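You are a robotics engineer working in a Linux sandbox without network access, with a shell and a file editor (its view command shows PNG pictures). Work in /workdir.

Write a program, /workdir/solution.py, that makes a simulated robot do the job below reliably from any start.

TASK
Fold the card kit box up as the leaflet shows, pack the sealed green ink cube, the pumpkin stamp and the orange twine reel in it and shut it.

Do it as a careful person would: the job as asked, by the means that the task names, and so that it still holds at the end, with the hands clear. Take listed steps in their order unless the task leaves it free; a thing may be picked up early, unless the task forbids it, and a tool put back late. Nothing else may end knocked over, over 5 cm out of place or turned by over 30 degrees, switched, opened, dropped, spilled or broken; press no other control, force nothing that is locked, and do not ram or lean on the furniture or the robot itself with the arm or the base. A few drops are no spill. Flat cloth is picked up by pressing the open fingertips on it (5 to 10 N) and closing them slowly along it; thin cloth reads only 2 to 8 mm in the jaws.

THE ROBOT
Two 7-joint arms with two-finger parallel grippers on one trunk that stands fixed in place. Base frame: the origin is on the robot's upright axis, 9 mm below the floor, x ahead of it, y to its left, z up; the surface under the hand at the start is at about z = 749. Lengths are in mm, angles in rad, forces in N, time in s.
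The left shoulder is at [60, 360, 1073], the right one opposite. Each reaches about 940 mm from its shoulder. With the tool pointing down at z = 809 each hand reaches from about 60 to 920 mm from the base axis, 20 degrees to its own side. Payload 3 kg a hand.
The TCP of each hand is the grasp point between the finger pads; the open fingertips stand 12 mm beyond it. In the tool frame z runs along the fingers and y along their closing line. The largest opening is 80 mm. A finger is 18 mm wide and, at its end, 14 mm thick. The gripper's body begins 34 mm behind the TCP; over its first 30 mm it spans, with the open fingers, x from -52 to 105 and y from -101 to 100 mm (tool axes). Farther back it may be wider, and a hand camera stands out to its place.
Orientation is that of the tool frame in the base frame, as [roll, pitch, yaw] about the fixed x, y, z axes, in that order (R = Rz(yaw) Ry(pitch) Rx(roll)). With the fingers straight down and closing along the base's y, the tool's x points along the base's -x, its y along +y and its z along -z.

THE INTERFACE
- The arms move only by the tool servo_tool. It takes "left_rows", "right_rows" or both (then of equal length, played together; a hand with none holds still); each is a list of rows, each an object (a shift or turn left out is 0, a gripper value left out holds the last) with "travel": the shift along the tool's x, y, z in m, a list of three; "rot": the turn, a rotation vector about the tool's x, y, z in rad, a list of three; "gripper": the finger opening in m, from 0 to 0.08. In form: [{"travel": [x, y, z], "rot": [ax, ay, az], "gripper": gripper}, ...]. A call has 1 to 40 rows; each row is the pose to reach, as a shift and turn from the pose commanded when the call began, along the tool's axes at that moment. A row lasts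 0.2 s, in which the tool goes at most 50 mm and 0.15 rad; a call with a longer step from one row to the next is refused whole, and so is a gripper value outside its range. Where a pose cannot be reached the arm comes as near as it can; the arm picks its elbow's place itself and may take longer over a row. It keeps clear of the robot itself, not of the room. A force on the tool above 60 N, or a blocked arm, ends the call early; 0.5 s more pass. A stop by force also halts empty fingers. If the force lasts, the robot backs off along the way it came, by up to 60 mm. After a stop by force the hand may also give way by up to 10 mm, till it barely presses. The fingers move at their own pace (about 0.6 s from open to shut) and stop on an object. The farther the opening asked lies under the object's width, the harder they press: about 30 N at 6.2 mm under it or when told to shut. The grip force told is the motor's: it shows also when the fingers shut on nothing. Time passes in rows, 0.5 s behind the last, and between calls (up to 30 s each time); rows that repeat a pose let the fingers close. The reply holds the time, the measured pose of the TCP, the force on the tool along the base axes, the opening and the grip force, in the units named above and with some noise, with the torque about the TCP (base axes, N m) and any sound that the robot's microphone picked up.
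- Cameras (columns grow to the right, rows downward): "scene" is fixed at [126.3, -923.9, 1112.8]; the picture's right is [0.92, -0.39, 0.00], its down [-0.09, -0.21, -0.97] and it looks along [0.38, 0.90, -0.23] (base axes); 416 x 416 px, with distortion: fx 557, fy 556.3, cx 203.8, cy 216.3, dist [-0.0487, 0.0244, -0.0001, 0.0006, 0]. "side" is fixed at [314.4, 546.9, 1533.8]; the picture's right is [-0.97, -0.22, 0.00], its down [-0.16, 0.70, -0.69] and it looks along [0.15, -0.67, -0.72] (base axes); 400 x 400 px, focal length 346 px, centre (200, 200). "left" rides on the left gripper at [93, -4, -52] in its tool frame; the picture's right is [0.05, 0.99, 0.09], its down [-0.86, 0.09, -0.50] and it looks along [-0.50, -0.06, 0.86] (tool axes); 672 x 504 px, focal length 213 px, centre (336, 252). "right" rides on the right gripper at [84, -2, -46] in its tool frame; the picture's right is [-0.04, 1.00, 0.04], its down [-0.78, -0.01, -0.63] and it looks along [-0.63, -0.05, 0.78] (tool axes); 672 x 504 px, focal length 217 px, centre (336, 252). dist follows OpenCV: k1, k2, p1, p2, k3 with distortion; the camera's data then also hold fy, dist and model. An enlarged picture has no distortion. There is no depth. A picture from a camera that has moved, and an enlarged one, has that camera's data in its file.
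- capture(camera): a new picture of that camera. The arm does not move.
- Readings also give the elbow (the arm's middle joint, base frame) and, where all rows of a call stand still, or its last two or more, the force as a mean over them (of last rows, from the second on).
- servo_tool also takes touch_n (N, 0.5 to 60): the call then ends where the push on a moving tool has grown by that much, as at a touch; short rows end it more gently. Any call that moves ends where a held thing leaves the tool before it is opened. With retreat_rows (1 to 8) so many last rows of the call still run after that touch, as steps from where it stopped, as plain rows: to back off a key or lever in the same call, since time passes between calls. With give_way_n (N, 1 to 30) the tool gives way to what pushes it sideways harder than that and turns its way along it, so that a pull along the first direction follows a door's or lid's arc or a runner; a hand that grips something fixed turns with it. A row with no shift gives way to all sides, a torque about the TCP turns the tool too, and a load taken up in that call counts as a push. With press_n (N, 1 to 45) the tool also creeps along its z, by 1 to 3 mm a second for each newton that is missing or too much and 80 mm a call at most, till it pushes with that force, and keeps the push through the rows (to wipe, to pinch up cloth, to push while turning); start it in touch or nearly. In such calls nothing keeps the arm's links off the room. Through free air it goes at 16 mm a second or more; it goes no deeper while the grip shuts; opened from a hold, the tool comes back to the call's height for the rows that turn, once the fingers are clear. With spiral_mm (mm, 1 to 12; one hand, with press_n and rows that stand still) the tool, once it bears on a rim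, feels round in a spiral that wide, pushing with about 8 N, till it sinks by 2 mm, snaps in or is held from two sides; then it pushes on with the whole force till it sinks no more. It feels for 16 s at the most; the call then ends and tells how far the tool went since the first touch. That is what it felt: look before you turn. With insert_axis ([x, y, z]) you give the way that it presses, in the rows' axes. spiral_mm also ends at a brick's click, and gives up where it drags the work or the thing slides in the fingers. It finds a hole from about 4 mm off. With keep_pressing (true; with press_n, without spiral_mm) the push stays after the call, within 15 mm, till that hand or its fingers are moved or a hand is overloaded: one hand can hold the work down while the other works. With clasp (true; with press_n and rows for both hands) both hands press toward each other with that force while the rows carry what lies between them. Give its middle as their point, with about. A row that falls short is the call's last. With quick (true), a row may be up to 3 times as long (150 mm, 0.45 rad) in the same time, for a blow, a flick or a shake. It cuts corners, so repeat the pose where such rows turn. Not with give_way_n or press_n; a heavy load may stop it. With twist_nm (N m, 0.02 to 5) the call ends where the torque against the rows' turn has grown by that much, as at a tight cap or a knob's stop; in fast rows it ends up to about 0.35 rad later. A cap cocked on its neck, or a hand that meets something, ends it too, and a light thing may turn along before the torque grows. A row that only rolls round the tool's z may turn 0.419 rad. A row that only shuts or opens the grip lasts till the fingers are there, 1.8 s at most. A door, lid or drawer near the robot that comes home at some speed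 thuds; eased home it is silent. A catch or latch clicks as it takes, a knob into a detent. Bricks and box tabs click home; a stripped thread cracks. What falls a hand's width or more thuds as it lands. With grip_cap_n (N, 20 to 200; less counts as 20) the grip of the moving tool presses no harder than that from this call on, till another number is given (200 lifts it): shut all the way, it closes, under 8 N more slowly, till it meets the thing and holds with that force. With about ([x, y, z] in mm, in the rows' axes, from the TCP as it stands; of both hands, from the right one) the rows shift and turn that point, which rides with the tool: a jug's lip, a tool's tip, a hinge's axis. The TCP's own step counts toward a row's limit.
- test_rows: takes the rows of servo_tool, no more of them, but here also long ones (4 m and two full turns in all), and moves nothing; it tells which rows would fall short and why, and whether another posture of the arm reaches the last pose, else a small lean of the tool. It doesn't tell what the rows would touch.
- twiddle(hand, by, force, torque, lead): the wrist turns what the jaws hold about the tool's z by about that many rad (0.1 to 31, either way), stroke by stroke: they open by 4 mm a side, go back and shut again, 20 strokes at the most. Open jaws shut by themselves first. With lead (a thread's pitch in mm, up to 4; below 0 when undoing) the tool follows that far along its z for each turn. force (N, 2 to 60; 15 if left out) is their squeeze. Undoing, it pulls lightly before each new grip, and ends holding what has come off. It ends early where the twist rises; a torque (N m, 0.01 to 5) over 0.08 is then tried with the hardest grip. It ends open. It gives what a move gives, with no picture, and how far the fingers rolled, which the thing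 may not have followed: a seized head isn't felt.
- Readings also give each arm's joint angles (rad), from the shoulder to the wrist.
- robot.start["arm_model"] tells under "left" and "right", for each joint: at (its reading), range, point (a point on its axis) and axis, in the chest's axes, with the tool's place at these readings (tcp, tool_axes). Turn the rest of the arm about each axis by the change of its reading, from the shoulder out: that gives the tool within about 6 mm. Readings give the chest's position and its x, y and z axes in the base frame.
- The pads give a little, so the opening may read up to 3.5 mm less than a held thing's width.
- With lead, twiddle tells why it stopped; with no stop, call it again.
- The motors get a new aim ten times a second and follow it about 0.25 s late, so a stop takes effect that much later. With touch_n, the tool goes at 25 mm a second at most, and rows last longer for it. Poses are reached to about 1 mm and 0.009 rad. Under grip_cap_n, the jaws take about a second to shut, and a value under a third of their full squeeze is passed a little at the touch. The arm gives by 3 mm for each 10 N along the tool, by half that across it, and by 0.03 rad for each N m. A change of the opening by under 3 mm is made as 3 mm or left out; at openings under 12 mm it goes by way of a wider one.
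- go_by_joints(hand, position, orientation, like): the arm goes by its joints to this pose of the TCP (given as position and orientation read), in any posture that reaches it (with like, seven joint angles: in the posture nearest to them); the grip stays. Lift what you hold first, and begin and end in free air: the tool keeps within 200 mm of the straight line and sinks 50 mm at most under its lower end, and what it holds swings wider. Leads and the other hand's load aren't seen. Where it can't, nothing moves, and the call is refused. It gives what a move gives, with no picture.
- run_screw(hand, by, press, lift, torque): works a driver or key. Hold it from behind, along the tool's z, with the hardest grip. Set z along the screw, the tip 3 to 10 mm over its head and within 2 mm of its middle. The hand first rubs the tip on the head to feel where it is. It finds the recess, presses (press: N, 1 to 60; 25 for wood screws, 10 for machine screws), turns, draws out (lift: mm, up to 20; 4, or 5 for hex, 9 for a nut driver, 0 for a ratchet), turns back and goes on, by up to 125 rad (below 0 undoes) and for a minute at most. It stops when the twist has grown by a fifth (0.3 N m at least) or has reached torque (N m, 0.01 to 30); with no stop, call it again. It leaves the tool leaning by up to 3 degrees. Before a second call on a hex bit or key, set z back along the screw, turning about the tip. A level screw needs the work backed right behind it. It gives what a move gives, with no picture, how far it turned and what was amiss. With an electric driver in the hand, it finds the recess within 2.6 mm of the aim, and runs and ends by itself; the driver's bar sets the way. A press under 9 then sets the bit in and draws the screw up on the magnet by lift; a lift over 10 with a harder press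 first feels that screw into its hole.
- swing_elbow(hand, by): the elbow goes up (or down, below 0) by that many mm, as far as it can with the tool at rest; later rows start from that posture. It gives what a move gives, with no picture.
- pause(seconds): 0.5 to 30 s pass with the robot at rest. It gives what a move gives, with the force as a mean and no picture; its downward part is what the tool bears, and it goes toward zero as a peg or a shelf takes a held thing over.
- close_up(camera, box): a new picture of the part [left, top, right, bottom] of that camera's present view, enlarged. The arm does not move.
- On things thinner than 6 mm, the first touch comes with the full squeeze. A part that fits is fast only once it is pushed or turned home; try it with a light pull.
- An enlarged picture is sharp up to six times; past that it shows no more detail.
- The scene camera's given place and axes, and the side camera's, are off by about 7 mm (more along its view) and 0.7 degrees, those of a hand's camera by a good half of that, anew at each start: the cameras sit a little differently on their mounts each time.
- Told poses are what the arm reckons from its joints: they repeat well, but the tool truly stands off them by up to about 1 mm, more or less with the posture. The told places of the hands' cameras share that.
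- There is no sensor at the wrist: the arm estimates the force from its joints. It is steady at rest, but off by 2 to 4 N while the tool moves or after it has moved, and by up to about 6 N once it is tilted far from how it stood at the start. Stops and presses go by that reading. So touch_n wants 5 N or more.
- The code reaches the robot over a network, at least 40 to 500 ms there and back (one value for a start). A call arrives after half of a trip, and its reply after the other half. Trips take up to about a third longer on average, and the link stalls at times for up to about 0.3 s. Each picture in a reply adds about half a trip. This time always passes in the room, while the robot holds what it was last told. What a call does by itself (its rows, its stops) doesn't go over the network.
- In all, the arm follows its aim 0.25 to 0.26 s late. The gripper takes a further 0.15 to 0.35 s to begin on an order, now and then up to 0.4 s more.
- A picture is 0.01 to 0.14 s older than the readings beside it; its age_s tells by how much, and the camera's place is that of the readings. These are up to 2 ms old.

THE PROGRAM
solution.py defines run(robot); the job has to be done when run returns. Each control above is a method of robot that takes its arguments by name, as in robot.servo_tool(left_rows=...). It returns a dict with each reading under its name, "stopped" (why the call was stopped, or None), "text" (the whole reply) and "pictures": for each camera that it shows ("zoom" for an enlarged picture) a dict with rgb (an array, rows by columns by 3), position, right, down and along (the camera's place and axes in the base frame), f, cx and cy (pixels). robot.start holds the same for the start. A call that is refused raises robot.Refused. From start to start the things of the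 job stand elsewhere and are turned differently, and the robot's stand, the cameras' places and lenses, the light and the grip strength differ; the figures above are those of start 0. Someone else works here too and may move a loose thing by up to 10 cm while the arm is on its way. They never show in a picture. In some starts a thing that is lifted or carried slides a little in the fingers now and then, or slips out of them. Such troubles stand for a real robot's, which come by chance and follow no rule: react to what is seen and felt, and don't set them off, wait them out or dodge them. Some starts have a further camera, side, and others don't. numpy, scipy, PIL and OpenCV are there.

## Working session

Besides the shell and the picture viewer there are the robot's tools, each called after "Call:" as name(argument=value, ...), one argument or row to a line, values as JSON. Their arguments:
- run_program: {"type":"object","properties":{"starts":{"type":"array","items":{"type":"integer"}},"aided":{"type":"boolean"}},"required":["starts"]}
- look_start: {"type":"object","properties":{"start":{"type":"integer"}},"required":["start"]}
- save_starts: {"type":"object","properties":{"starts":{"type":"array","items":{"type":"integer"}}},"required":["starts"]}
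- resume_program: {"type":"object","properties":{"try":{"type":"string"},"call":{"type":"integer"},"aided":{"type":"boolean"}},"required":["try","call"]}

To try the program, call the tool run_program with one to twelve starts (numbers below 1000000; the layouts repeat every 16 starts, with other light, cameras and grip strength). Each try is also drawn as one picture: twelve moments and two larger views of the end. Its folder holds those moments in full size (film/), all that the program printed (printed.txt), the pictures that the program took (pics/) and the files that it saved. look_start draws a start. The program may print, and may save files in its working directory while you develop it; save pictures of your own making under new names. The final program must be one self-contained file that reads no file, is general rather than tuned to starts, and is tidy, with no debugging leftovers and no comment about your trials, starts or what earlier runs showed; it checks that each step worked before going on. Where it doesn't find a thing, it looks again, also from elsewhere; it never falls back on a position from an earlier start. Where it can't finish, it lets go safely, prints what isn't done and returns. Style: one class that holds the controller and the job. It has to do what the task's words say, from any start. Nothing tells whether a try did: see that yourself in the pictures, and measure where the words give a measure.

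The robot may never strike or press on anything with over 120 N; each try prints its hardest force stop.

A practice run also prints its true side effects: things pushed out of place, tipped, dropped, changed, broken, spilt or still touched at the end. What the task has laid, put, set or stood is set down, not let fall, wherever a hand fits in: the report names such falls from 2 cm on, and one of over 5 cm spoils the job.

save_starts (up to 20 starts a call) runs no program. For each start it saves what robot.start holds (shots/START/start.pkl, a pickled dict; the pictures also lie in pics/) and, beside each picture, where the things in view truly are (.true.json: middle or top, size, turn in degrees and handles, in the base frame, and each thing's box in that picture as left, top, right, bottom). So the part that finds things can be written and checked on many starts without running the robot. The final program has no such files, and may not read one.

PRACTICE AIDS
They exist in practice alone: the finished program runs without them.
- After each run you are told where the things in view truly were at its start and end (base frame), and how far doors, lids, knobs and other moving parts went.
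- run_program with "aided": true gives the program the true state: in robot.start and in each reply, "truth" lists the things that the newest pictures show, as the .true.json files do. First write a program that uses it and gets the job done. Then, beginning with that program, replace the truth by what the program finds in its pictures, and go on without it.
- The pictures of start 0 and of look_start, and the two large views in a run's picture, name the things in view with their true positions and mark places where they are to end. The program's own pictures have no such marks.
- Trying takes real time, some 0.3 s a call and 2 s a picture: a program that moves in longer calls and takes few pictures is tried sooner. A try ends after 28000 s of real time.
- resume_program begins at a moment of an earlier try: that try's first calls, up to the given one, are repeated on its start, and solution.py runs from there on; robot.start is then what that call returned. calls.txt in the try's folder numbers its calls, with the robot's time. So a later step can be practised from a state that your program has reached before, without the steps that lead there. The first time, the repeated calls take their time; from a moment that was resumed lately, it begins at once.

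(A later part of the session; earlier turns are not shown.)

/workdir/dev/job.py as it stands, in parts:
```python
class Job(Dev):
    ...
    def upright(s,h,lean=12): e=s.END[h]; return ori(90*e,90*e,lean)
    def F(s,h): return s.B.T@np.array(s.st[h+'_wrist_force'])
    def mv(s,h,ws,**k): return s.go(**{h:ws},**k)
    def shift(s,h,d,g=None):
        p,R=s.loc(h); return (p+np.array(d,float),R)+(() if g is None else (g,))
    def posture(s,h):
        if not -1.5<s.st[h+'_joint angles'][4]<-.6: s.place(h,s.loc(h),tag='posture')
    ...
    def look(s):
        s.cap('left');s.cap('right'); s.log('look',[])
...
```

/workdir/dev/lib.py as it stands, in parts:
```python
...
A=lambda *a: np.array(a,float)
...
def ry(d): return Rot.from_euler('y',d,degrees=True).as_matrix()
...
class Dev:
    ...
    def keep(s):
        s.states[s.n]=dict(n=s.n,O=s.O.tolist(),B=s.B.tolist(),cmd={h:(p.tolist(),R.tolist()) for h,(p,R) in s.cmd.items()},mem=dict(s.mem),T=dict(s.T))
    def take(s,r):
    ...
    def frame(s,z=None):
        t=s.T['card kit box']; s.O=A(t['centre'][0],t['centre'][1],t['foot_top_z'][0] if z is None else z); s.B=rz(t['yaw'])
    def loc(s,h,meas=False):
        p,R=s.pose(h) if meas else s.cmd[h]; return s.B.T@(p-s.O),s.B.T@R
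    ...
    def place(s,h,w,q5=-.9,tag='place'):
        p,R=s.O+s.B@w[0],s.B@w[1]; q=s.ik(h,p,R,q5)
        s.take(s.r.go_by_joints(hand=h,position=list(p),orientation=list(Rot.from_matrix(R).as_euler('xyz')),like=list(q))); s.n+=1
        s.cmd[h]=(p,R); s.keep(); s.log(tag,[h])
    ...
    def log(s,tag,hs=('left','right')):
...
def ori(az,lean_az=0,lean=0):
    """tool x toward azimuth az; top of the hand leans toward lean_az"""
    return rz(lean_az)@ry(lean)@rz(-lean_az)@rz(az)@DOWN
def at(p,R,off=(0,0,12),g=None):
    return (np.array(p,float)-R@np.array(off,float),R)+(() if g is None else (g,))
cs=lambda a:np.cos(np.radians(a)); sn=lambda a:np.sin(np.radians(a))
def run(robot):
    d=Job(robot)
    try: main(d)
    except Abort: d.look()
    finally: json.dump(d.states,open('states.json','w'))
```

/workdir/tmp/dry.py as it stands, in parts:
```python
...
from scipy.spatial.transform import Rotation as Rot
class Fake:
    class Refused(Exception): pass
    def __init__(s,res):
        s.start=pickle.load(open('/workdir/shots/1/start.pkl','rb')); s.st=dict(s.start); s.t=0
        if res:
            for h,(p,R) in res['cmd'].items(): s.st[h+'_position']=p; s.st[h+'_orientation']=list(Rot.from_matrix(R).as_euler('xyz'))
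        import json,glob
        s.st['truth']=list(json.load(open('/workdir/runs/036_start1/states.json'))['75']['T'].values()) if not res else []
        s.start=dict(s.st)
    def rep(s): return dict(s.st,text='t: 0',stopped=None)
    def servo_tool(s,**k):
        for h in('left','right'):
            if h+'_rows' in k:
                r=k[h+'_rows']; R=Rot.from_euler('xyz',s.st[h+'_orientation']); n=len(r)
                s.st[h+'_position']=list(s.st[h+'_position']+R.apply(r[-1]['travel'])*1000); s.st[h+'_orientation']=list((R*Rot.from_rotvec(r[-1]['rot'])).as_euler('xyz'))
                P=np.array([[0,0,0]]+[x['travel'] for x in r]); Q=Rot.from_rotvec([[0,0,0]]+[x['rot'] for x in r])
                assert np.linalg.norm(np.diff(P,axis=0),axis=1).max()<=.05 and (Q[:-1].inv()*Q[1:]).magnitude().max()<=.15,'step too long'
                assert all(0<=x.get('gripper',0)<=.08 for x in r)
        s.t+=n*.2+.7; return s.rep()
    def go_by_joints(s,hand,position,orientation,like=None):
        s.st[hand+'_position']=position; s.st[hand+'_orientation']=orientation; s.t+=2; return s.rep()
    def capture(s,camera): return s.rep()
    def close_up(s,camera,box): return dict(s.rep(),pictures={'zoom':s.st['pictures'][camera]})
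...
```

```bash
cd /workdir && cat >> dev/job.py <<'E'
    def pull(s,dv):
        h='right'; R=ori(270)
        s.mv(h,[s.shift(h,(0,0,30)),at((0,-38,62),R,g=80),at((0,-38,15),R)]); s.mv(h,[at((0,-48-dv,15),R)],v=80,tag='pulled')
        s.mv(h,[at((0,-38-dv,15),R),at((0,-38-dv,70),R)]); s.look(); s.frame(735.3)
    def wing(s,k,v=202):
        h='left'
        P=lambda u,z,g=70: at((k*u,v,z-.3),ori(90,90-90*k,4.5),(0,g/2*k,12),g)
        arc=lambda r,dz,aa:[P(72+r*cs(a),dz+r*sn(a)) for a in aa]
        s.mv(h,[P(111,60),P(111,8)],v=240)
        s.mv(h,[P(110,-.5),P(98.5,-.5)],v=30,tag='pre')
        s.mv(h,arc(26.5,0,(10,20,32)),v=16,hold=1,tag='p1')
        s.mv(h,[P(109,12),P(110,.5)],v=100,tag='rest')
        s.mv(h,[P(101,.5)]+arc(28.5,-3,(20,32,45,60))+[P(75,21,50),P(66,20,50)],v=40,tag='p2')
        for w in((58,19),(52,15),(46,10),(44,6)):
            s.mv(h,[P(*w,50)],v=40,tag='over')
            if np.linalg.norm(s.F(h))>14: break
        s.mv(h,[P(*w,50)],hold=6)
        s.mv(h,[P(80,30,50),P(100,40,50),P(100,70,50)],v=200,tag='rel')
E
cat > dev/run.py <<'E'
def main(s):
    s.mv('left',[at((0,260,120),ori(90))])
    s.pull(60)
    h='right'; R=s.upright(h,8); P=lambda z: at((0,132,z),R,(8.75,0,12),56)
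    s.mv(h,[P(70),P(12)]); s.mv(h,[P(-9)],v=40,tag='hold*')
    s.place('left',at((60,215,80),ori(90)))
    s.wing(1,208)
    s.look()
E
sh dev/mk 45 149
```

```text
dry ok, about 28 s
```

Call:
resume_program(
  try="045_start1",
  call=149,
  aided=true,
)

```text
start 1: the program ran to its end; ended at 278 s after 21 calls; force stops 0; side effects: kit box lid is still touched; picture: runs/046_start1/film.png
truly, at the start (base frame, mm): card kit box middle [438.0, 200.0, 737.0], turned 0.0 degrees; sealed green ink cube middle [403.0, -104.0, 750.0], turned -125.0 degrees; card kit box inside top [438.0, 202.0, 738.0], turned 0.0 degrees; pumpkin stamp middle [492.0, -105.0, 751.0], turned 155.0 degrees; orange twine reel middle [568.0, -84.0, 752.0], turned -177.0 degrees; card kit box right side middle [535.0, 199.0, 737.0], turned to 0.0 degrees (shut 90.0, open 0.0); card kit box right back ear middle [535.0, 286.0, 737.0], turned to 0.0 degrees (shut 90.0, open 0.0); card kit box right front ear middle [535.0, 111.0, 737.0], turned to -0.0 degrees (shut 90.0, open 0.0); kit box leaflet middle [839.0, 225.0, 868.0], turned -72.0 degrees; kit goods tray middle [489.0, -88.0, 741.0], turned -98.0 degrees; card kit box back wall middle [438.0, 287.0, 737.0], turned to -0.0 degrees (shut 90.0, open 0.0); card kit box front wall middle [438.0, 113.0, 737.0], turned to -0.0 degrees (shut 90.0, open 0.0); card kit box right lid wing middle [526.0, 371.0, 737.0], turned to 0.0 degrees (shut 90.0, open 0.0); card kit box wall top middle [438.0, 89.0, 737.0], turned to -0.0 degrees (shut 90.0, open 0.0); card kit box inner wall middle [437.0, 65.0, 737.0], turned to 0.0 degrees (shut 90.0, open 0.0); card kit box lid middle [439.0, 369.0, 737.0], turned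 to -0.0 degrees (shut 90.0, open 0.0)
truly, at the end (base frame, mm): card kit box middle [533.0, 150.0, 737.0], turned 3.0 degrees; sealed green ink cube middle [403.0, -104.0, 750.0], turned -125.0 degrees; card kit box inside top [532.0, 152.0, 738.0], turned 3.0 degrees; pumpkin stamp middle [492.0, -105.0, 751.0], turned 155.0 degrees; orange twine reel middle [568.0, -84.0, 752.0], turned -177.0 degrees; card kit box lid middle [525.0, 319.0, 737.0], turned to 0.0 degrees (shut 90.0, open 0.0); card kit box back wall middle [529.0, 237.0, 737.0], turned to -0.0 degrees (shut 90.0, open 0.0); card kit box right lid wing middle [598.0, 325.0, 752.0], turned to 84.8 degrees (shut 90.0, open 0.0); card kit box right back ear middle [585.0, 227.0, 758.0], turned to 62.0 degrees (shut 90.0, open 0.0); card kit box left back ear middle [476.0, 211.0, 758.0], turned to 89.7 degrees (shut 90.0, open 0.0); card kit box left lid wing middle [438.0, 318.0, 737.0], turned to 0.1 degrees (shut 90.0, open 0.0); card kit box lid flap middle [521.0, 397.0, 737.0], turned to 0.0 degrees (shut 90.0, open 0.0); card kit box right side middle [610.0, 154.0, 758.0], turned to 88.5 degrees (shut 90.0, open 0.0); card kit box left side middle [456.0, 146.0, 758.0], turned to 88.5 degrees (shut 90.0, open 0.0); card kit box inner wall middle [535.0, 90.0, 759.0], turned to 98.7 degrees (shut 90.0, open 0.0); card kit box wall top middle [535.0, 87.0, 779.0], turned to 80.1 degrees (shut 90.0, open 0.0)
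truly, parts that move: card kit box right side turns from 90 (shut) to 0 (open) degrees: 0 at the start, 0 to 88.5 on the way, 88.5 at the end; card kit box right back ear turns from 90 (shut) to 0 (open) degrees: 0 at the start, 0 to 62.1 on the way, 62 at the end; card kit box right front ear turns from 90 (shut) to 0 (open) degrees: -0 at the start, -0 to 91 on the way, 89.5 at the end; card kit box back wall turns from 90 (shut) to 0 (open) degrees: -0 at the start, -0.1 to -0 on the way, -0 at the end; card kit box front wall turns from 90 (shut) to 0 (open) degrees: -0 at the start, -0 to 90.7 on the way, 89.4 at the end; card kit box right lid wing turns from 90 (shut) to 0 (open) degrees: 0 at the start, 0 to 152.5 on the way, 84.8 at the end; card kit box wall top turns from 90 (shut) to 0 (open) degrees: -0 at the start, -0 to 80.1 on the way, 80.1 at the end; card kit box inner wall turns from 90 (shut) to 0 (open) degrees: 0 at the start, 0 to 99.2 on the way, 98.7 at the end
152 pulled: r[ 0.3 -108.3 27.1] e[0.3 -0.3 0.1] F[0. 0.3 -0.1] g80.0 w-1.1 | Rs=88 Ls=88 Rfe=90 Lfe=90 Rbe=62 Lbe=90 fw=89 wt=80 iw=99 bw=-0 box[531, 147, 737],2,0
155 look: | lid=0
157 hold*: r[ 0.8 140. 16.1] e[0.8 1. 12. ] F[-3.3 -6. 20.1] g55.8 w-1.0 el[308.1, -147.0, 1059.9] q[0.51, 1.45, 0.9, 0.88, -0.96, 1.03, -0.4] | Lw=0 box[532, 149, 737],2,0
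158 place: l[60.3 215.3 91.9] e[0.3 0.3 -0.1] F[-2.9 0.9 -0.7] g0.0 w-0.9 | Rw=0
160 pre: l[68.9 208.7 15.6] e[4.4 0.7 1.7] F[10.4 2.1 1.8] g71.4 w-1.1 | bw=-0 lid=0 Rw=0 box[532, 150, 737],3,0
161 p1: l[64.8 209.8 29.5] e[4.2 1.8 1. ] F[13.8 4.1 -1.4] g71.4 w-1.1 | lid=0 Rw=25
162 rest: l[75.9 208.1 16.1] e[-0.1 0.1 1.2] F[-1.2 1.5 2.4] g69.8 w-1.1 | Rw=7
163 p2: l[44.1 207.7 35.9] e[2.1 -0.3 2.3] F[7.1 -0.5 2.5] g51.1 w-1.1 | bw=-0 Rw=96
164 over: l[36.3 207.8 33.7] e[2.3 -0.2 1.1] F[5.3 -1.2 1.3] g51.1 w-1.1 | Rw=120
165 over: l[30.8 207.9 29.9] e[2.8 -0.1 1.3] F[6. -0.3 2.4] g51.1 w-1.1 | Rw=139
166 over: l[27.1 208. 27. ] e[5.1 -0. 3.4] F[14.2 -0.1 7.2] g51.1 w-1.1 | Rw=152
168 rel: l[76.7 208.2 83.7] e[0.7 0.2 0.1] F[0.8 1.4 -1. ] g50.3 w-0.9 | bw=-0 lid=0 Rw=85 box[533, 150, 737],3,0
170 look: |
```

```bash
cd /workdir
python3 - <<'E'
s=open('dev/job.py').read()
a=s.index("        for w in((58,19)")
s=s[:a]+'''        s.mv(h,arc(21.5,1,(125,145,160,175)),v=40,hold=5,tag='over')
        s.mv(h,[P(62,22,50),P(95,35,50),P(100,70,50)],v=200,tag='rel')
    def flap(s):
        h='left'
        P=lambda w,z,l=0: at((0,231+w,z),ori(90,90,l),(-8.75,0,12),50)
        arc=lambda r,dz,aa,l=0:[P(r*cs(a),dz+r*sn(a),l) for a in aa]
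        s.mv(h,[P(40,60),P(40,8)],v=240)
        s.mv(h,[P(39,-.5),P(27,-.5)],v=30,tag='pre')
        s.mv(h,arc(27,0,(10,20,32)),v=16,hold=1,tag='p1')
        s.mv(h,[P(38,12),P(39,.5)],v=100,tag='rest')
        s.mv(h,[P(29,.5)]+arc(28.5,-3,(20,32,45,60))+[P(3,21,3),P(-6,20,6)],v=40,tag='p2')
        s.mv(h,arc(21.5,1,(125,145,160),6),v=40,tag='over')
        s.mv(h,arc(21.5,1,(175,190),6),v=40,hold=5,tag='over')
        s.mv(h,[P(-10,22),P(23,35),P(30,70)],v=200,tag='rel')
'''
open('dev/job.py','w').write(s)
E
cat > dev/run.py <<'E'
def main(s):
    s.frame(735.3); s.wing(-1,208); s.posture('left'); s.frame(735.3); s.flap()
    h='right'; R=s.upright(h,18); P=lambda z: at((0,-68,z),R,(-3,0,12),70)
    s.mv(h,[s.shift(h,(0,0,70)),P(75),P(52)]); s.mv(h,[P(33)],v=40,tag='press')
    h='left'; R=s.upright(h,10)
    P=lambda a,z=24: at(((75-44*sn(a)),63.5+44*cs(a)+9*sn(a),z),R,g=0)
    s.mv(h,[at((70,115,90),R,g=0),at((70,115,24),R)])
    s.mv(h,[P(a) for a in(70,90,110,130,145)],v=60,hold=5,tag='ear')
    s.mv(h,[P(110),P(80),at((30,95,80),R)],tag='rel')
    s.look()
E
sh dev/mk 46 168
```

```text
dry ok, about 41 s
```

Call:
resume_program(
  try="046_start1",
  call=168,
  aided=true,
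)

```text
start 1: the program ran to its end; ended at 280 s after 3 calls; force stops 0; side effects: kit box lid is still touched; picture: runs/047_start1/film.png
truly, at the start (base frame, mm): card kit box middle [438.0, 200.0, 737.0], turned 0.0 degrees; sealed green ink cube middle [403.0, -104.0, 750.0], turned -125.0 degrees; card kit box inside top [438.0, 202.0, 738.0], turned 0.0 degrees; pumpkin stamp middle [492.0, -105.0, 751.0], turned 155.0 degrees; orange twine reel middle [568.0, -84.0, 752.0], turned -177.0 degrees; card kit box right side middle [535.0, 199.0, 737.0], turned to 0.0 degrees (shut 90.0, open 0.0); card kit box right back ear middle [535.0, 286.0, 737.0], turned to 0.0 degrees (shut 90.0, open 0.0); card kit box right front ear middle [535.0, 111.0, 737.0], turned to -0.0 degrees (shut 90.0, open 0.0); kit box leaflet middle [839.0, 225.0, 868.0], turned -72.0 degrees; kit goods tray middle [489.0, -88.0, 741.0], turned -98.0 degrees; card kit box back wall middle [438.0, 287.0, 737.0], turned to -0.0 degrees (shut 90.0, open 0.0); card kit box front wall middle [438.0, 113.0, 737.0], turned to -0.0 degrees (shut 90.0, open 0.0); card kit box right lid wing middle [526.0, 371.0, 737.0], turned to 0.0 degrees (shut 90.0, open 0.0); card kit box wall top middle [438.0, 89.0, 737.0], turned to -0.0 degrees (shut 90.0, open 0.0); card kit box inner wall middle [437.0, 65.0, 737.0], turned to 0.0 degrees (shut 90.0, open 0.0); card kit box lid middle [439.0, 369.0, 737.0], turned to -0.0 degrees (shut 90.0, open 0.0)
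truly, at the end (base frame, mm): card kit box middle [532.0, 150.0, 737.0], turned 3.0 degrees; sealed green ink cube middle [403.0, -104.0, 750.0], turned -125.0 degrees; card kit box inside top [532.0, 152.0, 738.0], turned 3.0 degrees; pumpkin stamp middle [492.0, -105.0, 751.0], turned 155.0 degrees; orange twine reel middle [568.0, -84.0, 752.0], turned -177.0 degrees; card kit box lid middle [525.0, 319.0, 737.0], turned to 0.1 degrees (shut 90.0, open 0.0); card kit box back wall middle [528.0, 237.0, 737.0], turned to -0.1 degrees (shut 90.0, open 0.0); card kit box right lid wing middle [598.0, 325.0, 752.0], turned to 84.8 degrees (shut 90.0, open 0.0); card kit box right back ear middle [585.0, 227.0, 758.0], turned to 62.0 degrees (shut 90.0, open 0.0); card kit box left back ear middle [476.0, 211.0, 758.0], turned to 89.7 degrees (shut 90.0, open 0.0); card kit box left lid wing middle [437.0, 318.0, 737.0], turned to 0.1 degrees (shut 90.0, open 0.0); card kit box lid flap middle [521.0, 396.0, 737.0], turned to 0.0 degrees (shut 90.0, open 0.0); card kit box right side middle [609.0, 153.0, 758.0], turned to 88.5 degrees (shut 90.0, open 0.0); card kit box left side middle [455.0, 146.0, 758.0], turned to 88.5 degrees (shut 90.0, open 0.0); card kit box inner wall middle [535.0, 90.0, 759.0], turned to 98.7 degrees (shut 90.0, open 0.0); card kit box wall top middle [535.0, 86.0, 779.0], turned to 80.1 degrees (shut 90.0, open 0.0)
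truly, parts that move: card kit box right side turns from 90 (shut) to 0 (open) degrees: 0 at the start, 0 to 88.5 on the way, 88.5 at the end; card kit box right back ear turns from 90 (shut) to 0 (open) degrees: 0 at the start, 0 to 62.1 on the way, 62 at the end; card kit box right front ear turns from 90 (shut) to 0 (open) degrees: -0 at the start, -0 to 91 on the way, 89.5 at the end; card kit box back wall turns from 90 (shut) to 0 (open) degrees: -0 at the start, -0.1 to -0 on the way, -0.1 at the end; card kit box front wall turns from 90 (shut) to 0 (open) degrees: -0 at the start, -0 to 90.7 on the way, 89.4 at the end; card kit box right lid wing turns from 90 (shut) to 0 (open) degrees: 0 at the start, 0 to 152.5 on the way, 84.8 at the end; card kit box wall top turns from 90 (shut) to 0 (open) degrees: -0 at the start, -0 to 80.1 on the way, 80.1 at the end; card kit box inner wall turns from 90 (shut) to 0 (open) degrees: 0 at the start, 0 to 99.2 on the way, 98.7 at the end
  ! ['left hand out of reach, approached as far as the arm can: row 2 (row 2: the arm would meet the other arm; short by 39.0 mm and 0.035 rad)']
169 ABORT: l[41.6 207.6 82.8] e[118.7 -0.4 60.4] F[8.8 7.4 1.9] g70.6 w-1.0 rot7 el[231.0, 551.0, 1275.0] q[-1.13, 0.76, 1.07, 2.27, -0.99, 0.79, -0.87] r[ 1. 137.5 16.4] e[0.7 1.5 12.3] F[-8.7 -10.4 22.7] g56.2 w-1.0 rot1 el[313.2, -153.0, 1063.0] q[0.49, 1.44, 0.9, 0.93, -0.96, 0.98, -0.39] | Rs=88 Ls=88 Rfe=90? Lfe=90? Rbe=62 Lbe=90 fw=89? wt=80 iw=99 bw=-0 lid=0 Rw=85 Lw=0 box[532, 150, 737],3,0
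171 look: |
```

```bash
cd /workdir && cat tmp/arm.py; cat tmp/post.py | head -30; grep -h "would meet" runs/*/printed.txt | cut -c1-150 | wc -l; python3 -c "import mujoco" ; nproc; free -g | head -2
```

```text
import numpy as np,pickle
from scipy.spatial.transform import Rotation as Rot
def T(a,d,al,th):
    c,s,ca,sa=np.cos(th),np.sin(th),np.cos(al),np.sin(al)
    return np.array([[c,-s,0,a],[s*ca,c*ca,-sa,-d*sa],[s*sa,c*sa,ca,d*ca],[0,0,0,1]])
H=np.pi/2; MIRROR=True
DH=[(0,0,0),(0,0,-H),(0,316,H),(82.5,0,H),(-82.5,384,-H),(0,0,H),(88,0,H)]
def fk(h,q):
    q=np.array(q,float).copy(); q[3]=-q[3]; q[5]=np.pi-q[5]; q[6]+=np.pi/4
    M=np.eye(4); M[:3,3]=(60,360 if h=='left' else -360,1073); F=[]
    if h=='left':
        if MIRROR: M[1,1]=-1
        else: q[[0,2,4]]*=-1; q[6]=np.pi/2-q[6]
    for (a,d,al),t in zip(DH,q): M=M@T(a,d,al,t); F.append(M)
    F.append(M@T(0,107+100,0,-np.pi/4+np.pi)@np.diag([1,-1 if h=='left' and MIRROR else 1,1,1])); return F
CAP=[(2,(0,0,-220),(0,0,-70),60,'l3'),(3,(0,0,-60),(0,0,60),60,'l4'),(4,(0,0,-310),(0,0,-210),60,'l5a'),(4,(0,80,-200),(0,100,0),30,'plate'),(5,(0,0,-80),(0,0,10),50,'l6'),(6,(0,0,-60),(0,0,80),44,'l7'),(7,(0,-70,-65),(0,70,-65),32,'hand')]
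def segd(a,b,c,d):
    t=np.linspace(0,1,15)[:,None]; P=a+(b-a)*t; Q=c+(d-c)*t
    return np.linalg.norm(P[:,None]-Q[None],axis=2).min()
def caps(h,q):
    F=fk(h,q); return [((F[i]@[*a,1])[:3],(F[i]@[*b,1])[:3],r,n) for i,a,b,r,n in CAP]
def clear(ql,qr,n=3):
    o=[(round(segd(a,b,c,d)-r-r2),n1,n2) for a,b,r,n1 in caps('left',ql) for c,d,r2,n2 in caps('right',qr)]
    return sorted(o)[:n]
if __name__=='__main__':
    np.set_printoptions(precision=2,suppress=True)
    s=pickle.load(open('shots/1/start.pkl','rb'))
    for h in('left','right'):
        F=fk(h,s[h+'_joint angles']); print(F[-1][:3,3],s[h+'_position'],Rot.from_matrix(F[-1][:3,:3]).as_euler('xyz'),s[h+'_orientation'],F[3][:3,3],s[h+'_elbow'])
    ql=[-0.18,0.44,0.46,2.67,0.47,0.03,-1.81];qr=[0.56,0.74,0.35,1.95,-0.27,0.34,-0.52]
    print(fk('left',ql)[-1],fk('right',qr)[-1],clear(ql,qr,6))
    MIRROR=False; print(fk('left',ql)[-1][:3,3],clear(ql,qr,6))
import sys; sys.path[:0]=['tmp','dev']
from arm import *; from lib import ori,at,rz,A
LO=np.array([-2.86,-1.72,-2.86,.105,-2.86,-.575,-3.64]);HI=np.array([2.86,1.72,2.86,3.03,2.86,3.12,2.07])
def err(h,q,p,R):
    M=fk(h,q)[-1]; return np.r_[(p-M[:3,3])/1000,.3*Rot.from_matrix(R@M[:3,:3].T).as_rotvec()]
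def ik(h,p,R,q,fix=None,it=40):
    q=np.array(q,float)
    if fix: q[fix[0]]=fix[1]
    for _ in range(it):
        e=err(h,q,p,R)
        if np.linalg.norm(e)<1e-4: break
        J=np.array([(e-err(h,q+1e-4*np.eye(7)[i],p,R))/1e-4 for i in range(7)]).T
        if fix: J[:,fix[0]]=0
        d=J.T@np.linalg.solve(J@J.T+1e-5*np.eye(6),e); q=np.clip(q+d*min(1,.4/abs(d).max()),LO,HI)
    return q,np.linalg.norm(err(h,q,p,R))*1000
if __name__=='__main__':
  np.set_printoptions(precision=2,suppress=True)
  for O,yaw in(((438,200),0),((520,200),0),((520,200),20),((480,290),20),((520,100),10)):
    O=A(*O,736);B=rz(yaw); print(O,yaw)
    for ll,lr in((12,12),(0,0)):
      for q5 in(-1.2,-.8,-.4,0,.4):
        p,R=at((0,42,3),ori(90,90,ll)); ql,e1=ik('left',O+B@p,B@R,[0,.5,0,2.4,0,.3,-1.5-q5],(4,q5))
        p,R=at((0,-42,3),ori(270,270,lr)); qr,e2=ik('right',O+B@p,B@R,[.8,.7,0,2,0,.3,-.7-q5],(4,q5))
        print(ll,lr,q5,ql,qr,round(e1),round(e2),[c for c in clear(ql,qr,8) if c[1:] not in(('hand','hand'),)][:2])
8
2
               total        used        free      shared  buff/cache   available
Mem:               3           0           3           0           0           3
```

```bash
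cd /workdir && cat > tmp/hand.py <<'E'
import numpy as np
from scipy.spatial import cKDTree
def box(x0,x1,y0,y1,z0,z1,st=5):
    g=[np.linspace(a,b,max(2,int(abs(b-a)/st)+1)) for a,b in((x0,x1),(y0,y1),(z0,z1))]
    P=np.stack(np.meshgrid(*g,indexing='ij'),-1); m=np.ones(P.shape[:3],bool); m[1:-1,1:-1,1:-1]=0; return P[m]
palm=box(-1,1,-100,100,-98,-34); palm[:,0]*=20+11*(-34-palm[:,2])/64
a,z=np.meshgrid(np.radians(np.arange(0,360,8)),np.arange(-267,-99,6.))
HAND=np.vstack([palm,box(-52,-31,-17,17,-100,-63),box(72,105,-25,25,-68,-35),np.c_[44*np.cos(a.ravel()),44*np.sin(a.ravel()),z.ravel()],box(-9,9,-55,55,-34,12,9)])
TREE=cKDTree(HAND)
def gap(p,R,q,S):
    return TREE.query((HAND@R.T+p-q)@S,distance_upper_bound=30)[0].min()
E
python3 - <<'E'
s=open('tmp/dry.py').read()
s=s.replace("class Fake:","sys.path.insert(0,'/workdir/tmp'); import hand\nclass Fake:")
s=s.replace("""    def servo_tool(s,**k):
""","""    def servo_tool(s,**k):
        W=[]
        for h in('left','right'):
            R=Rot.from_euler('xyz',s.st[h+'_orientation']); n=len(k.get('left_rows') or k['right_rows'])
            W.append([(s.st[h+'_position']+R.apply(x['travel'])*1000,(R*Rot.from_rotvec(x['rot'])).as_matrix()) for x in k.get(h+'_rows',[dict(travel=[0,0,0],rot=[0,0,0])]*n)])
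        g=[hand.gap(*a,*b) for a,b in zip(*W)]
        if min(g)<8:
            import traceback; print('CLOSE %.0f row %d/%d'%(min(g),np.argmin(g),n),[(f.name,f.lineno) for f in traceback.extract_stack() if 'solution' in f.filename and f.name not in('run','go','mv')],file=sys.stderr)
""")
open('tmp/dry.py','w').write(s)
s=open('dev/mk').read().replace('tail -4','tail -14'); open('dev/mk','w').write(s)
s=open('dev/job.py').read()
s=s.replace("ori(90,90-90*k,4.5),(0,g/2*k,12),g)","ry(4.5*k)@ori(90,90,np.clip((z-25)*.4,0,15)),(0,g/2*k,12),g)")
s=s.replace("[P(3,21,3),P(-6,20,6)]","[P(3,21,4),P(-6,20,8)]").replace("(125,145,160),6)","(125,145,160),10)").replace("(175,190),6)","(175,190),10)").replace("[P(-10,22),P(23,35),P(30,70)]","[P(-10,22,10),P(23,35,10),P(30,70,10)]")
open('dev/job.py','w').write(s)
s=open('dev/run.py').read()
s=s.replace("    s.frame(735.3); s.wing(-1,208)","""    s.frame(735.3); s.mv('left',[at((70,240,80),s.upright('left'))])
    h='right'; R=s.upright(h,16); P=lambda z: at((0,132,z),R,(8.75,0,12),56)
    s.mv(h,[P(12)]); s.mv(h,[P(-11)],v=40,tag='hold')
    s.mv('left',[at((-70,240,80),s.upright('left'))]); s.wing(-1,208)""")
open('dev/run.py','w').write(s)
E
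sh dev/mk 46 168
```

```text
CLOSE 1 row 4/11 [('main', 274), ('wing', 256)]
dry ok, about 45 s
```

```bash
cd /workdir && python3 - <<'E'
s=open('dev/job.py').read()
s=s.replace("np.clip((z-25)*.4,0,15)","np.clip(max((z-20)*.5,(97-u)*.6),0,15)")
s=s.replace("[P(3,21,4),P(-6,20,8)]","[P(3,21,4),P(-6,20,8)]")
open('dev/job.py','w').write(s)
s=open('dev/run.py').read()
s=s.replace("s.upright(h,16)","s.upright(h,18)").replace("s.wing(-1,208)","s.wing(-1,204)")
open('dev/run.py','w').write(s)
E
sh dev/mk 46 168
```

```text
dry ok, about 45 s
```

Call:
resume_program(
  try="046_start1",
  call=168,
  aided=true,
)

```text
start 1: the program ran to its end; ended at 325 s after 26 calls; force stops 0; side effects: kit box roll is still touched; picture: runs/048_start1/film.png
truly, at the start (base frame, mm): card kit box middle [438.0, 200.0, 737.0], turned 0.0 degrees; sealed green ink cube middle [403.0, -104.0, 750.0], turned -125.0 degrees; card kit box inside top [438.0, 202.0, 738.0], turned 0.0 degrees; pumpkin stamp middle [492.0, -105.0, 751.0], turned 155.0 degrees; orange twine reel middle [568.0, -84.0, 752.0], turned -177.0 degrees; card kit box right side middle [535.0, 199.0, 737.0], turned to 0.0 degrees (shut 90.0, open 0.0); card kit box right back ear middle [535.0, 286.0, 737.0], turned to 0.0 degrees (shut 90.0, open 0.0); card kit box right front ear middle [535.0, 111.0, 737.0], turned to -0.0 degrees (shut 90.0, open 0.0); kit box leaflet middle [839.0, 225.0, 868.0], turned -72.0 degrees; kit goods tray middle [489.0, -88.0, 741.0], turned -98.0 degrees; card kit box back wall middle [438.0, 287.0, 737.0], turned to -0.0 degrees (shut 90.0, open 0.0); card kit box front wall middle [438.0, 113.0, 737.0], turned to -0.0 degrees (shut 90.0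, open 0.0); card kit box right lid wing middle [526.0, 371.0, 737.0], turned to 0.0 degrees (shut 90.0, open 0.0); card kit box wall top middle [438.0, 89.0, 737.0], turned to -0.0 degrees (shut 90.0, open 0.0); card kit box inner wall middle [437.0, 65.0, 737.0], turned to 0.0 degrees (shut 90.0, open 0.0); card kit box lid middle [439.0, 369.0, 737.0], turned to -0.0 degrees (shut 90.0, open 0.0)
truly, at the end (base frame, mm): card kit box middle [535.0, 149.0, 737.0], turned 2.0 degrees; sealed green ink cube middle [403.0, -104.0, 750.0], turned -125.0 degrees; card kit box inside top [535.0, 151.0, 738.0], turned 2.0 degrees; pumpkin stamp middle [492.0, -105.0, 751.0], turned 155.0 degrees; orange twine reel middle [568.0, -84.0, 752.0], turned -177.0 degrees; card kit box wall top middle [538.0, 87.0, 778.0], turned to 80.1 degrees (shut 90.0, open 0.0); card kit box front wall middle [538.0, 83.0, 758.0], turned to 90.4 degrees (shut 90.0, open 0.0); card kit box inner wall middle [537.0, 90.0, 759.0], turned to 98.7 degrees (shut 90.0, open 0.0); card kit box right front ear middle [589.0, 89.0, 758.0], turned to 90.8 degrees (shut 90.0, open 0.0); card kit box left front ear middle [486.0, 85.0, 758.0], turned to 90.8 degrees (shut 90.0, open 0.0); card kit box right back ear middle [586.0, 216.0, 758.0], turned to 87.4 degrees (shut 90.0, open 0.0); card kit box back wall middle [531.0, 237.0, 737.0], turned to -0.0 degrees (shut 90.0, open 0.0); card kit box right side middle [612.0, 152.0, 758.0], turned to 88.5 degrees (shut 90.0, open 0.0); card kit box left side middle [458.0, 146.0, 758.0], turned to 88.5 degrees (shut 90.0, open 0.0); card kit box right lid wing middle [601.0, 324.0, 752.0], turned to 84.7 degrees (shut 90.0, open 0.0); card kit box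 left back ear middle [479.0, 210.0, 758.0], turned to 89.7 degrees (shut 90.0, open 0.0)
truly, parts that move: card kit box right side turns from 90 (shut) to 0 (open) degrees: 0 at the start, 0 to 88.5 on the way, 88.5 at the end; card kit box right back ear turns from 90 (shut) to 0 (open) degrees: 0 at the start, 0 to 162.5 on the way, 87.4 at the end; card kit box right front ear turns from 90 (shut) to 0 (open) degrees: -0 at the start, -0 to 90.8 on the way, 90.8 at the end; card kit box back wall turns from 90 (shut) to 0 (open) degrees: -0 at the start, -0.1 to -0 on the way, -0 at the end; card kit box front wall turns from 90 (shut) to 0 (open) degrees: -0 at the start, -0 to 90.5 on the way, 90.4 at the end; card kit box right lid wing turns from 90 (shut) to 0 (open) degrees: 0 at the start, 0 to 84.8 on the way, 84.7 at the end; card kit box wall top turns from 90 (shut) to 0 (open) degrees: -0 at the start, -0 to 80.1 on the way, 80.1 at the end; card kit box inner wall turns from 90 (shut) to 0 (open) degrees: 0 at the start, 0 to 98.7 on the way, 98.7 at the end
171 hold: r[ 0.2 137.8 17.4] e[0.2 1.2 14.3] F[-5.8 -6.4 23.2] g55.8 w-1.0 | Rs=88 Ls=88 Rfe=90? Lfe=90? Rbe=62 Lbe=90 fw=89? wt=80 iw=99 Rw=85 Lw=0 box[533, 150, 737],3,0
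174 pre: l[-67.8 204.2 15.4] e[-3.3 0.2 1.5] F[-10.8 1.6 7.6] g71.4 w-1.5 rot1 | lid=0 Lw=0 box[534, 151, 737],3,0
175 p1: l[-60.2 204. 28.5] e[0.3 -0.3 0.1] F[-1. -0.1 -0.6] g70.6 w-1.4 | lid=0 box[535, 150, 737],2,0
176 rest: l[-76.2 203.7 15.8] e[-0.2 -0.3 0.9] F[0.9 -0.8 3.8] g70.6 w-1.5 | 
177 p2: l[-41.6 207.1 33. ] e[0.4 -0. -0.2] F[-0.4 -0.8 0.2] g50.3 w-1.2 | Lw=0
178 over: l[-20.7 206.4 21.4] e[-4.1 -0.7 4.5] F[-18.1 1. 15.6] g70.6 w-1.2 rot2 | Ls=88 bw=-0 lid=0
179 rel: l[-75.9 207.4 82.6] e[0.1 0.2 -0.6] F[0. -1. -0.7] g49.5 w-1.1 | 
181 pre: l[ 0.3 272.2 12.6] e[0.3 5.4 1.1] F[-2. 10.4 3.4] g49.5 w-1.2 | 
182 p1: l[ 0.5 262.4 25.9] e[0.5 -0.2 -0.4] F[1.1 0.8 -1. ] g49.5 w-1.2 | bw=-0 lid=0 fl=1 box[536, 150, 737],2,0
183 rest: l[ 0.3 278.6 12.6] e[0.3 -0.2 0.1] F[-0.6 -0.3 1.5] g49.5 w-1.2 | 
184 p2: l[ 0.7 235.6 31.2] e[0.7 0.3 0.5] F[-1.5 1.6 0. ] g49.5 w-1.1 | Rs=88 lid=0 Rw=85 fl=1
185 over: l[ 0. 220.8 18.3] e[0. -0.7 -0.4] F[1.6 0. 0.5] g49.5 w-1.1 | 
186 over: l[ 0.4 220.9 16.1] e[0.4 0.4 8.5] F[-4.5 0.5 24.1] g49.5 w-1.1 | lid=0
187 rel: l[-0. 271.8 80.4] e[-0. 0.1 0.1] F[0.2 -1.4 -2.2] g49.5 w-0.9 | lid=0
189 press: r[ 0.9 -73.1 54.2] e[0.9 1.5 10.7] F[-3.8 -4.2 22.2] g69.8 w-1.1 | Rs=88 fw=90 lid=0 box[535, 149, 737],2,0
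191 ear: l[49.5 34.4 36. ] e[-0.2 -0.3 0.2] F[-0.2 0.6 -0.1] g0.0 w-1.0 | Ls=88 Rbe=162 fw=90
192 rel: l[29.6 97.5 91.8] e[-0.4 0.4 -0. ] F[-0.5 -0.3 -1.7] g0.0 w-0.9 | Rbe=87 fw=90
194 look: | Rfe=91 Lfe=91
```

```bash
cd /workdir
cat tmp/comp.py; grep -h "q\[" runs/*/printed.txt | grep -v ABORT | cut -c1-220 | tail -20
```

```text
import sys; sys.path[:0]=['tmp','dev']
from post import *
from scipy.optimize import nnls
np.set_printoptions(precision=2,suppress=True)
D=[('right',(438.6,155.7,752),ori(270,270,12),-1.0,(-2.5,-6,20),(.6,.2,9.2)),
('right',(438.6,155.7,752),ori(270,270,12),-.27,(-5.1,-5.9,19.8),(.1,.7,9.1)),
('left',(527,244.7,750),ori(90,0,3.5),-1.1,(-2.1,1.9,6.8),(-.7,-.3,1.5)),
('left',(517,244.7,750),ori(90,0,3.5),-1.1,(10.6,2.2,1.8),(2.8,1.8,.9)),
('left',(513,244.7,768),ori(90,0,3.5),-1.1,(9.3,3.3,-.1),(3.2,2.2,.9)),
('left',(347,244.7,750),ori(90,180,3.5),-1.7,(1.3,-1.4,13.2),(-.9,-.2,1.6)),
('left',(354,244.7,750),ori(90,180,3.5),-1.5,(-13.4,1.1,10.2),(-7.1,0,-.4)),
('left',(354,244.7,750),ori(90,180,3.5),-1.1,(-8.9,-1.2,14.2),(-6.9,0,-.7)),
('left',(439,244.7,752),ori(90,90,12),.5,(-4.9,-.8,19.1),(1,.4,5.7)),
('left',(439,244.7,752),ori(90,90,12),.5,(-6.1,.4,23.6),(1.3,-1,8.5))]
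def jac(h,p,R,q5):
    q,e=ik(h,A(*p),R,[0,.7,.6,2.2,q5,.4,-.6],(4,q5)); p0=fk(h,q)[-1][:3,3]
    return np.array([(fk(h,q+1e-4*np.eye(7)[i])[-1][:3,3]-p0)/1e-4/1000 for i in range(7)]).T
K=A(600,600,600,600,250,150,50);M=[];y=[]
for h,p,R,q5,F,e in D:
    J=jac(h,p,R,q5); C=J@np.diag(1/K)@J.T*1000; print(e,C@F,F,np.linalg.solve(C,e)); M.append(J*(J.T@F)*1000); y+=e
c,r=nnls(np.vstack(M),y); print(1/np.maximum(c,1e-6),r); print((np.vstack(M)@c).reshape(-1,3))
1 in*: l[58.9 119.5 162. ] e[-1.1 -0.5 0. ] F[0.6 1.2 -0.2] g80.0 el[140.1, 353.0, 1389.1] q[0.12, -0.0, -0.03, 2.6, -0.0, 0.55, -1.48] r[ 0.1 -62.4 111.8] e[0.1 0.1 0.1] F[-1.3 -1.2 0.1] g80.0 el[248.9, -227.0, 1303.0] 
8 touch*: l[89.7 44.5 15.1] e[0. 0. 0.] F[1.3 0.4 -0.4] g69.8 el[286.8, 350.1, 1308.1] q[-0.04, 0.52, 0.23, 2.36, -0.3, 0.35, -1.12] | 
13 rel*: l[77. 45.5 73.1] e[-0.8 0.5 -0.4] F[0.7 -0.3 -1.2] g49.9 el[240.2, 353.8, 1346.0] q[-0.12, 0.34, 0.32, 2.45, -0.22, 0.44, -1.18] | box[432, 200, 737],0,0
15 touch*: l[-90.9 46.3 15.1] e[0. 0. 0.] F[-1.5 0. 5.3] g70.2 el[231.8, 262.9, 1333.0] q[0.74, 0.42, -0.57, 2.81, -1.17, -0.23, -0.19] | box[433, 201, 737],0,0
20 rel*: l[-77.5 44.1 73. ] e[0.3 -0.9 -0.5] F[1.2 1.7 -0.2] g49.9 el[164.0, 345.0, 1382.0] q[-0.15, 0.08, 0.37, 2.95, -0.59, 0.07, -0.76] | 
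21 at*: l[-129. 93.6 34.2] e[1. -0.5 0.4] F[0.4 -0.7 -0.9] g0.0 el[227.1, 417.9, 1347.1] q[-0.76, 0.41, 1.07, 3.01, 1.0, -0.23, -2.29] | box[444, 200, 737],-1,0
22 ear*: l[-48. 64.4 41.9] e[1. -1.2 0.1] F[0.1 -0.4 -0.9] g0.0 el[216.9, 346.9, 1358.9] q[-0.19, 0.26, 0.54, 2.82, 0.78, 0.04, -2.03] | 
24 at*: l[131.2 92.7 34.7] e[1.2 -1.4 0.9] F[-0.3 -0.5 -0.6] g0.0 el[283.0, 367.3, 1311.0] q[-0.11, 0.5, 0.21, 2.32, 0.23, 0.32, -1.71] | 
25 ear*: l[50.2 64.8 42.6] e[1.2 -0.8 0.8] F[0. -0.5 0.4] g0.0 el[248.9, 357.9, 1339.1] q[-0.13, 0.37, 0.32, 2.58, 0.3, 0.18, -1.7] | 
1 place*: l[59.9 100. 131.9] e[-0.1 0. -0.1] F[-0.7 1.2 -1.3] g80.0 w-0.9 el[182.1, 506.0, 1338.1] q[-1.31, 0.52, 1.35, 2.53, -0.88, 0.68, -0.82] | box[438, 200, 737],0,0
2 place*: r[-0.5 -62.2 111.9] e[-0.5 0.3 0.2] F[-0.3 -2.5 -1.1] g80.0 w-0.9 el[324.0, -297.0, 1255.0] q[-0.01, 0.81, 0.93, 2.0, -0.87, 0.62, -0.14] | 
1 place*: l[-0.2 86.9 72.1] e[-0.2 -0.1 0.1] F[1.6 -0.6 1.5] g80.0 w-0.9 el[204.1, 443.0, 1354.1] q[-0.94, 0.34, 0.95, 2.7, -0.86, 0.37, -0.77] | box[438, 200, 737],0,0
1 place*: l[-0.4 87.1 71.9] e[-0.4 0.1 -0.1] F[0.6 1.1 2. ] g80.0 w-0.9 el[204.1, 443.0, 1354.1] q[-0.94, 0.35, 0.95, 2.69, -0.87, 0.37, -0.76] | box[438, 200, 737],0,0
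28 place*: r[-0.5 0.3 71.9] e[-0.5 0.3 -0.1] F[-1. -1.7 0.2] g80.0 w-0.9 el[318.0, -181.0, 1162.2] q[0.41, 1.11, 0.81, 1.35, -0.85, 1.04, -0.45] | 
1 place*: l[79.5 220. 161.8] e[-0.5 0. -0.2] F[0.3 0.5 -1.7] g80.0 w-0.9 el[130.1, 553.0, 1327.1] q[-1.64, 0.61, 1.45, 2.46, -0.88, 0.82, -1.09] | box[438, 200, 737],0,0
2 place*: r[-139.8 50.2 71.8] e[0.2 0.2 -0.2] F[-0.3 -0.5 0.6] g80.0 w-0.9 el[289.0, -175.0, 1214.0] q[0.47, 0.94, 0.84, 1.73, -0.88, 0.89, 1.7] | 
9 place*: r[ 0.2 -91.8 111.7] e[0.2 0.7 -0. ] F[-1.3 -1. -2. ] g80.0 w-0.9 el[346.1, -318.9, 1225.0] q[-0.09, 0.92, 0.95, 1.83, -0.86, 0.73, -0.34] | 
157 hold*: r[ 0.8 140. 16.1] e[0.8 1. 12. ] F[-3.3 -6. 20.1] g55.8 w-1.0 el[308.1, -147.0, 1059.9] q[0.51, 1.45, 0.9, 0.88, -0.96, 1.03, -0.4] | Lw=0 box[532, 149, 737],2,0
```

```bash
cd /workdir && python3 - <<'E'
s=open('dev/job.py').read()
s=s[:s.index("    def wing(s,k")]+'''    def press(s,h,w,N=38):
        """w: pose at which the fingertips just touch"""
        p,R=w[:2]; s.mv(h,[(p+A(0,0,8),)+w[1:]]); f0=s.F(h)
        d=s.B.T@(A(60,360*s.END[h],0)-s.O)-p; d[2]=0; d/=np.linalg.norm(d)
        s.mv(h,[(p,R),(p+N*(.1*d-A(0,0,.4)),R)],v=40); s.log('press',[h])
        f=s.F(h)-f0-A(0,0,N)
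        if np.linalg.norm(f)>4: s.mv(h,s.shift(h,f*A(.2,.2,.45)-.1*d*f[2]),v=40,tag='press')
    def pry(s,h,P,L,N=16):
        """P(w,z): pose with the pad's corner w from the hinge"""
        out=P(L+1,0)[0]-P(L,0)[0]
        s.mv(h,[P(L+7,60),P(L+7,8)],v=240); s.mv(h,[P(L+7,-1.5)],v=30)
        z=s.loc(h,1)[0][2]-P(L+7,0)[0][2]+.2
        s.mv(h,[P(L+7,z),P(L+4,z)],v=30,tag='hover %.1f'%z); f0=s.F(h); w=L-5
        for _ in range(3):
            s.mv(h,[P(w,z)],v=30,tag='pre'); f=(s.F(h)-f0)@out
            if f>N-2: break
            w-=min(5,(N-f)*.5)
        r=L-7; c=w-r
        arc=lambda r,dz,aa:[P(c+r*cs(a),dz+r*sn(a)) for a in aa]
        s.mv(h,arc(r,0,(12,24,36,45)),v=20,hold=1,tag='p1')
        s.mv(h,[P(c+L+2,18),P(c+L+4,2.5)],v=100,tag='rest')
        return c
    def wing(s,k,v=204):
        h='left'
        P=lambda w,z,g=74: at((k*(73.5+w),v,z),ry(4.5*k)@ori(90,90,np.clip(max((z-20)*.5,(18-w)*.8),0,15)),(0,g/2*k,12),g)
        c=s.pry(h,P,31.5)
        arc=lambda r,dz,aa:[P(c+r*cs(a),dz+r*sn(a)) for a in aa]
        s.mv(h,arc(28,-3,(15,30,45,60))+[P(c+3,21)],v=40,tag='p2')
        s.mv(h,arc(21,1,(105,125,145,160,175)),v=40,hold=5,tag='over')
        s.mv(h,[P(-10,22),P(23,35),P(28,70)],v=200,tag='rel')
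    def wall(s,N=36):
        h='right'; R=s.upright(h,18); P=lambda z: at((0,-68,z),R,(-3,0,12),70)
        s.mv(h,[P(75)]); s.press(h,P(44.5),N)
    def flap(s):
        h='left'
        P=lambda w,z,g=74,l=4.5: at((0,230.5+w,z),ori(180,90,l),(0,g/2,12),g)
        s.place(h,P(42,90))
        c=s.pry(h,P,34)
        arc=lambda r,dz,aa,g=74:[P(c+r*cs(a),dz+r*sn(a),g) for a in aa]
        s.mv(h,arc(30,-3,(15,30,45,60))+[P(c+2,22)],v=40,tag='p2')
        K=lambda a,g=0: at((0,c+66+164.5*cs(a),1.5+164.5*sn(a)+19),ori(180),g=g)
        s.mv(h,[P(c+2,22,g,l) for g,l in((60,4),(45,3),(30,2),(20,1),(10,0))],v=60,hold=1,tag='narrow')
        s.mv(h,[K(0)],hold=3,grip_cap_n=20,tag='pinch')
        for aa in((10,20,30),(40,50,60),(70,80,88)): s.mv(h,[K(a) for a in aa],v=100,tag='raise')
        s.look()
        s.mv(h,[K(a) for a in range(80,-1,-10)],v=100,tag='lower')
        s.mv(h,[K(0,40)],hold=3,tag='open')
        s.mv(h,[P(c+3,22,40)]+arc(21,1,(105,125,145,160,175),40),v=40,hold=5,tag='over')
        s.mv(h,[P(-10,22,50),P(15,35,50),P(28,70,50),P(60,120,50)],v=200,tag='rel')
'''
open('dev/job.py','w').write(s)
s=open('dev/lib.py').read()
s=s.replace("mem=dict(s.mem),T=dict(s.T))","mem=dict(s.mem),T=dict(s.T),st={k:v for k,v in s.st.items() if k.startswith(('left_','right_'))})")
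open('dev/lib.py','w').write(s)
E
cat > dev/run.py <<'E'
def main(s):
    s.frame(735.3); s.mv('left',[at((0,250,100),s.upright('left'))]); s.mv('right',s.shift('right',(0,0,25)))
    s.wall(); s.flap(); s.look()
E
sh dev/mk 48 192
```

```text
dry ok, about 41 s
```

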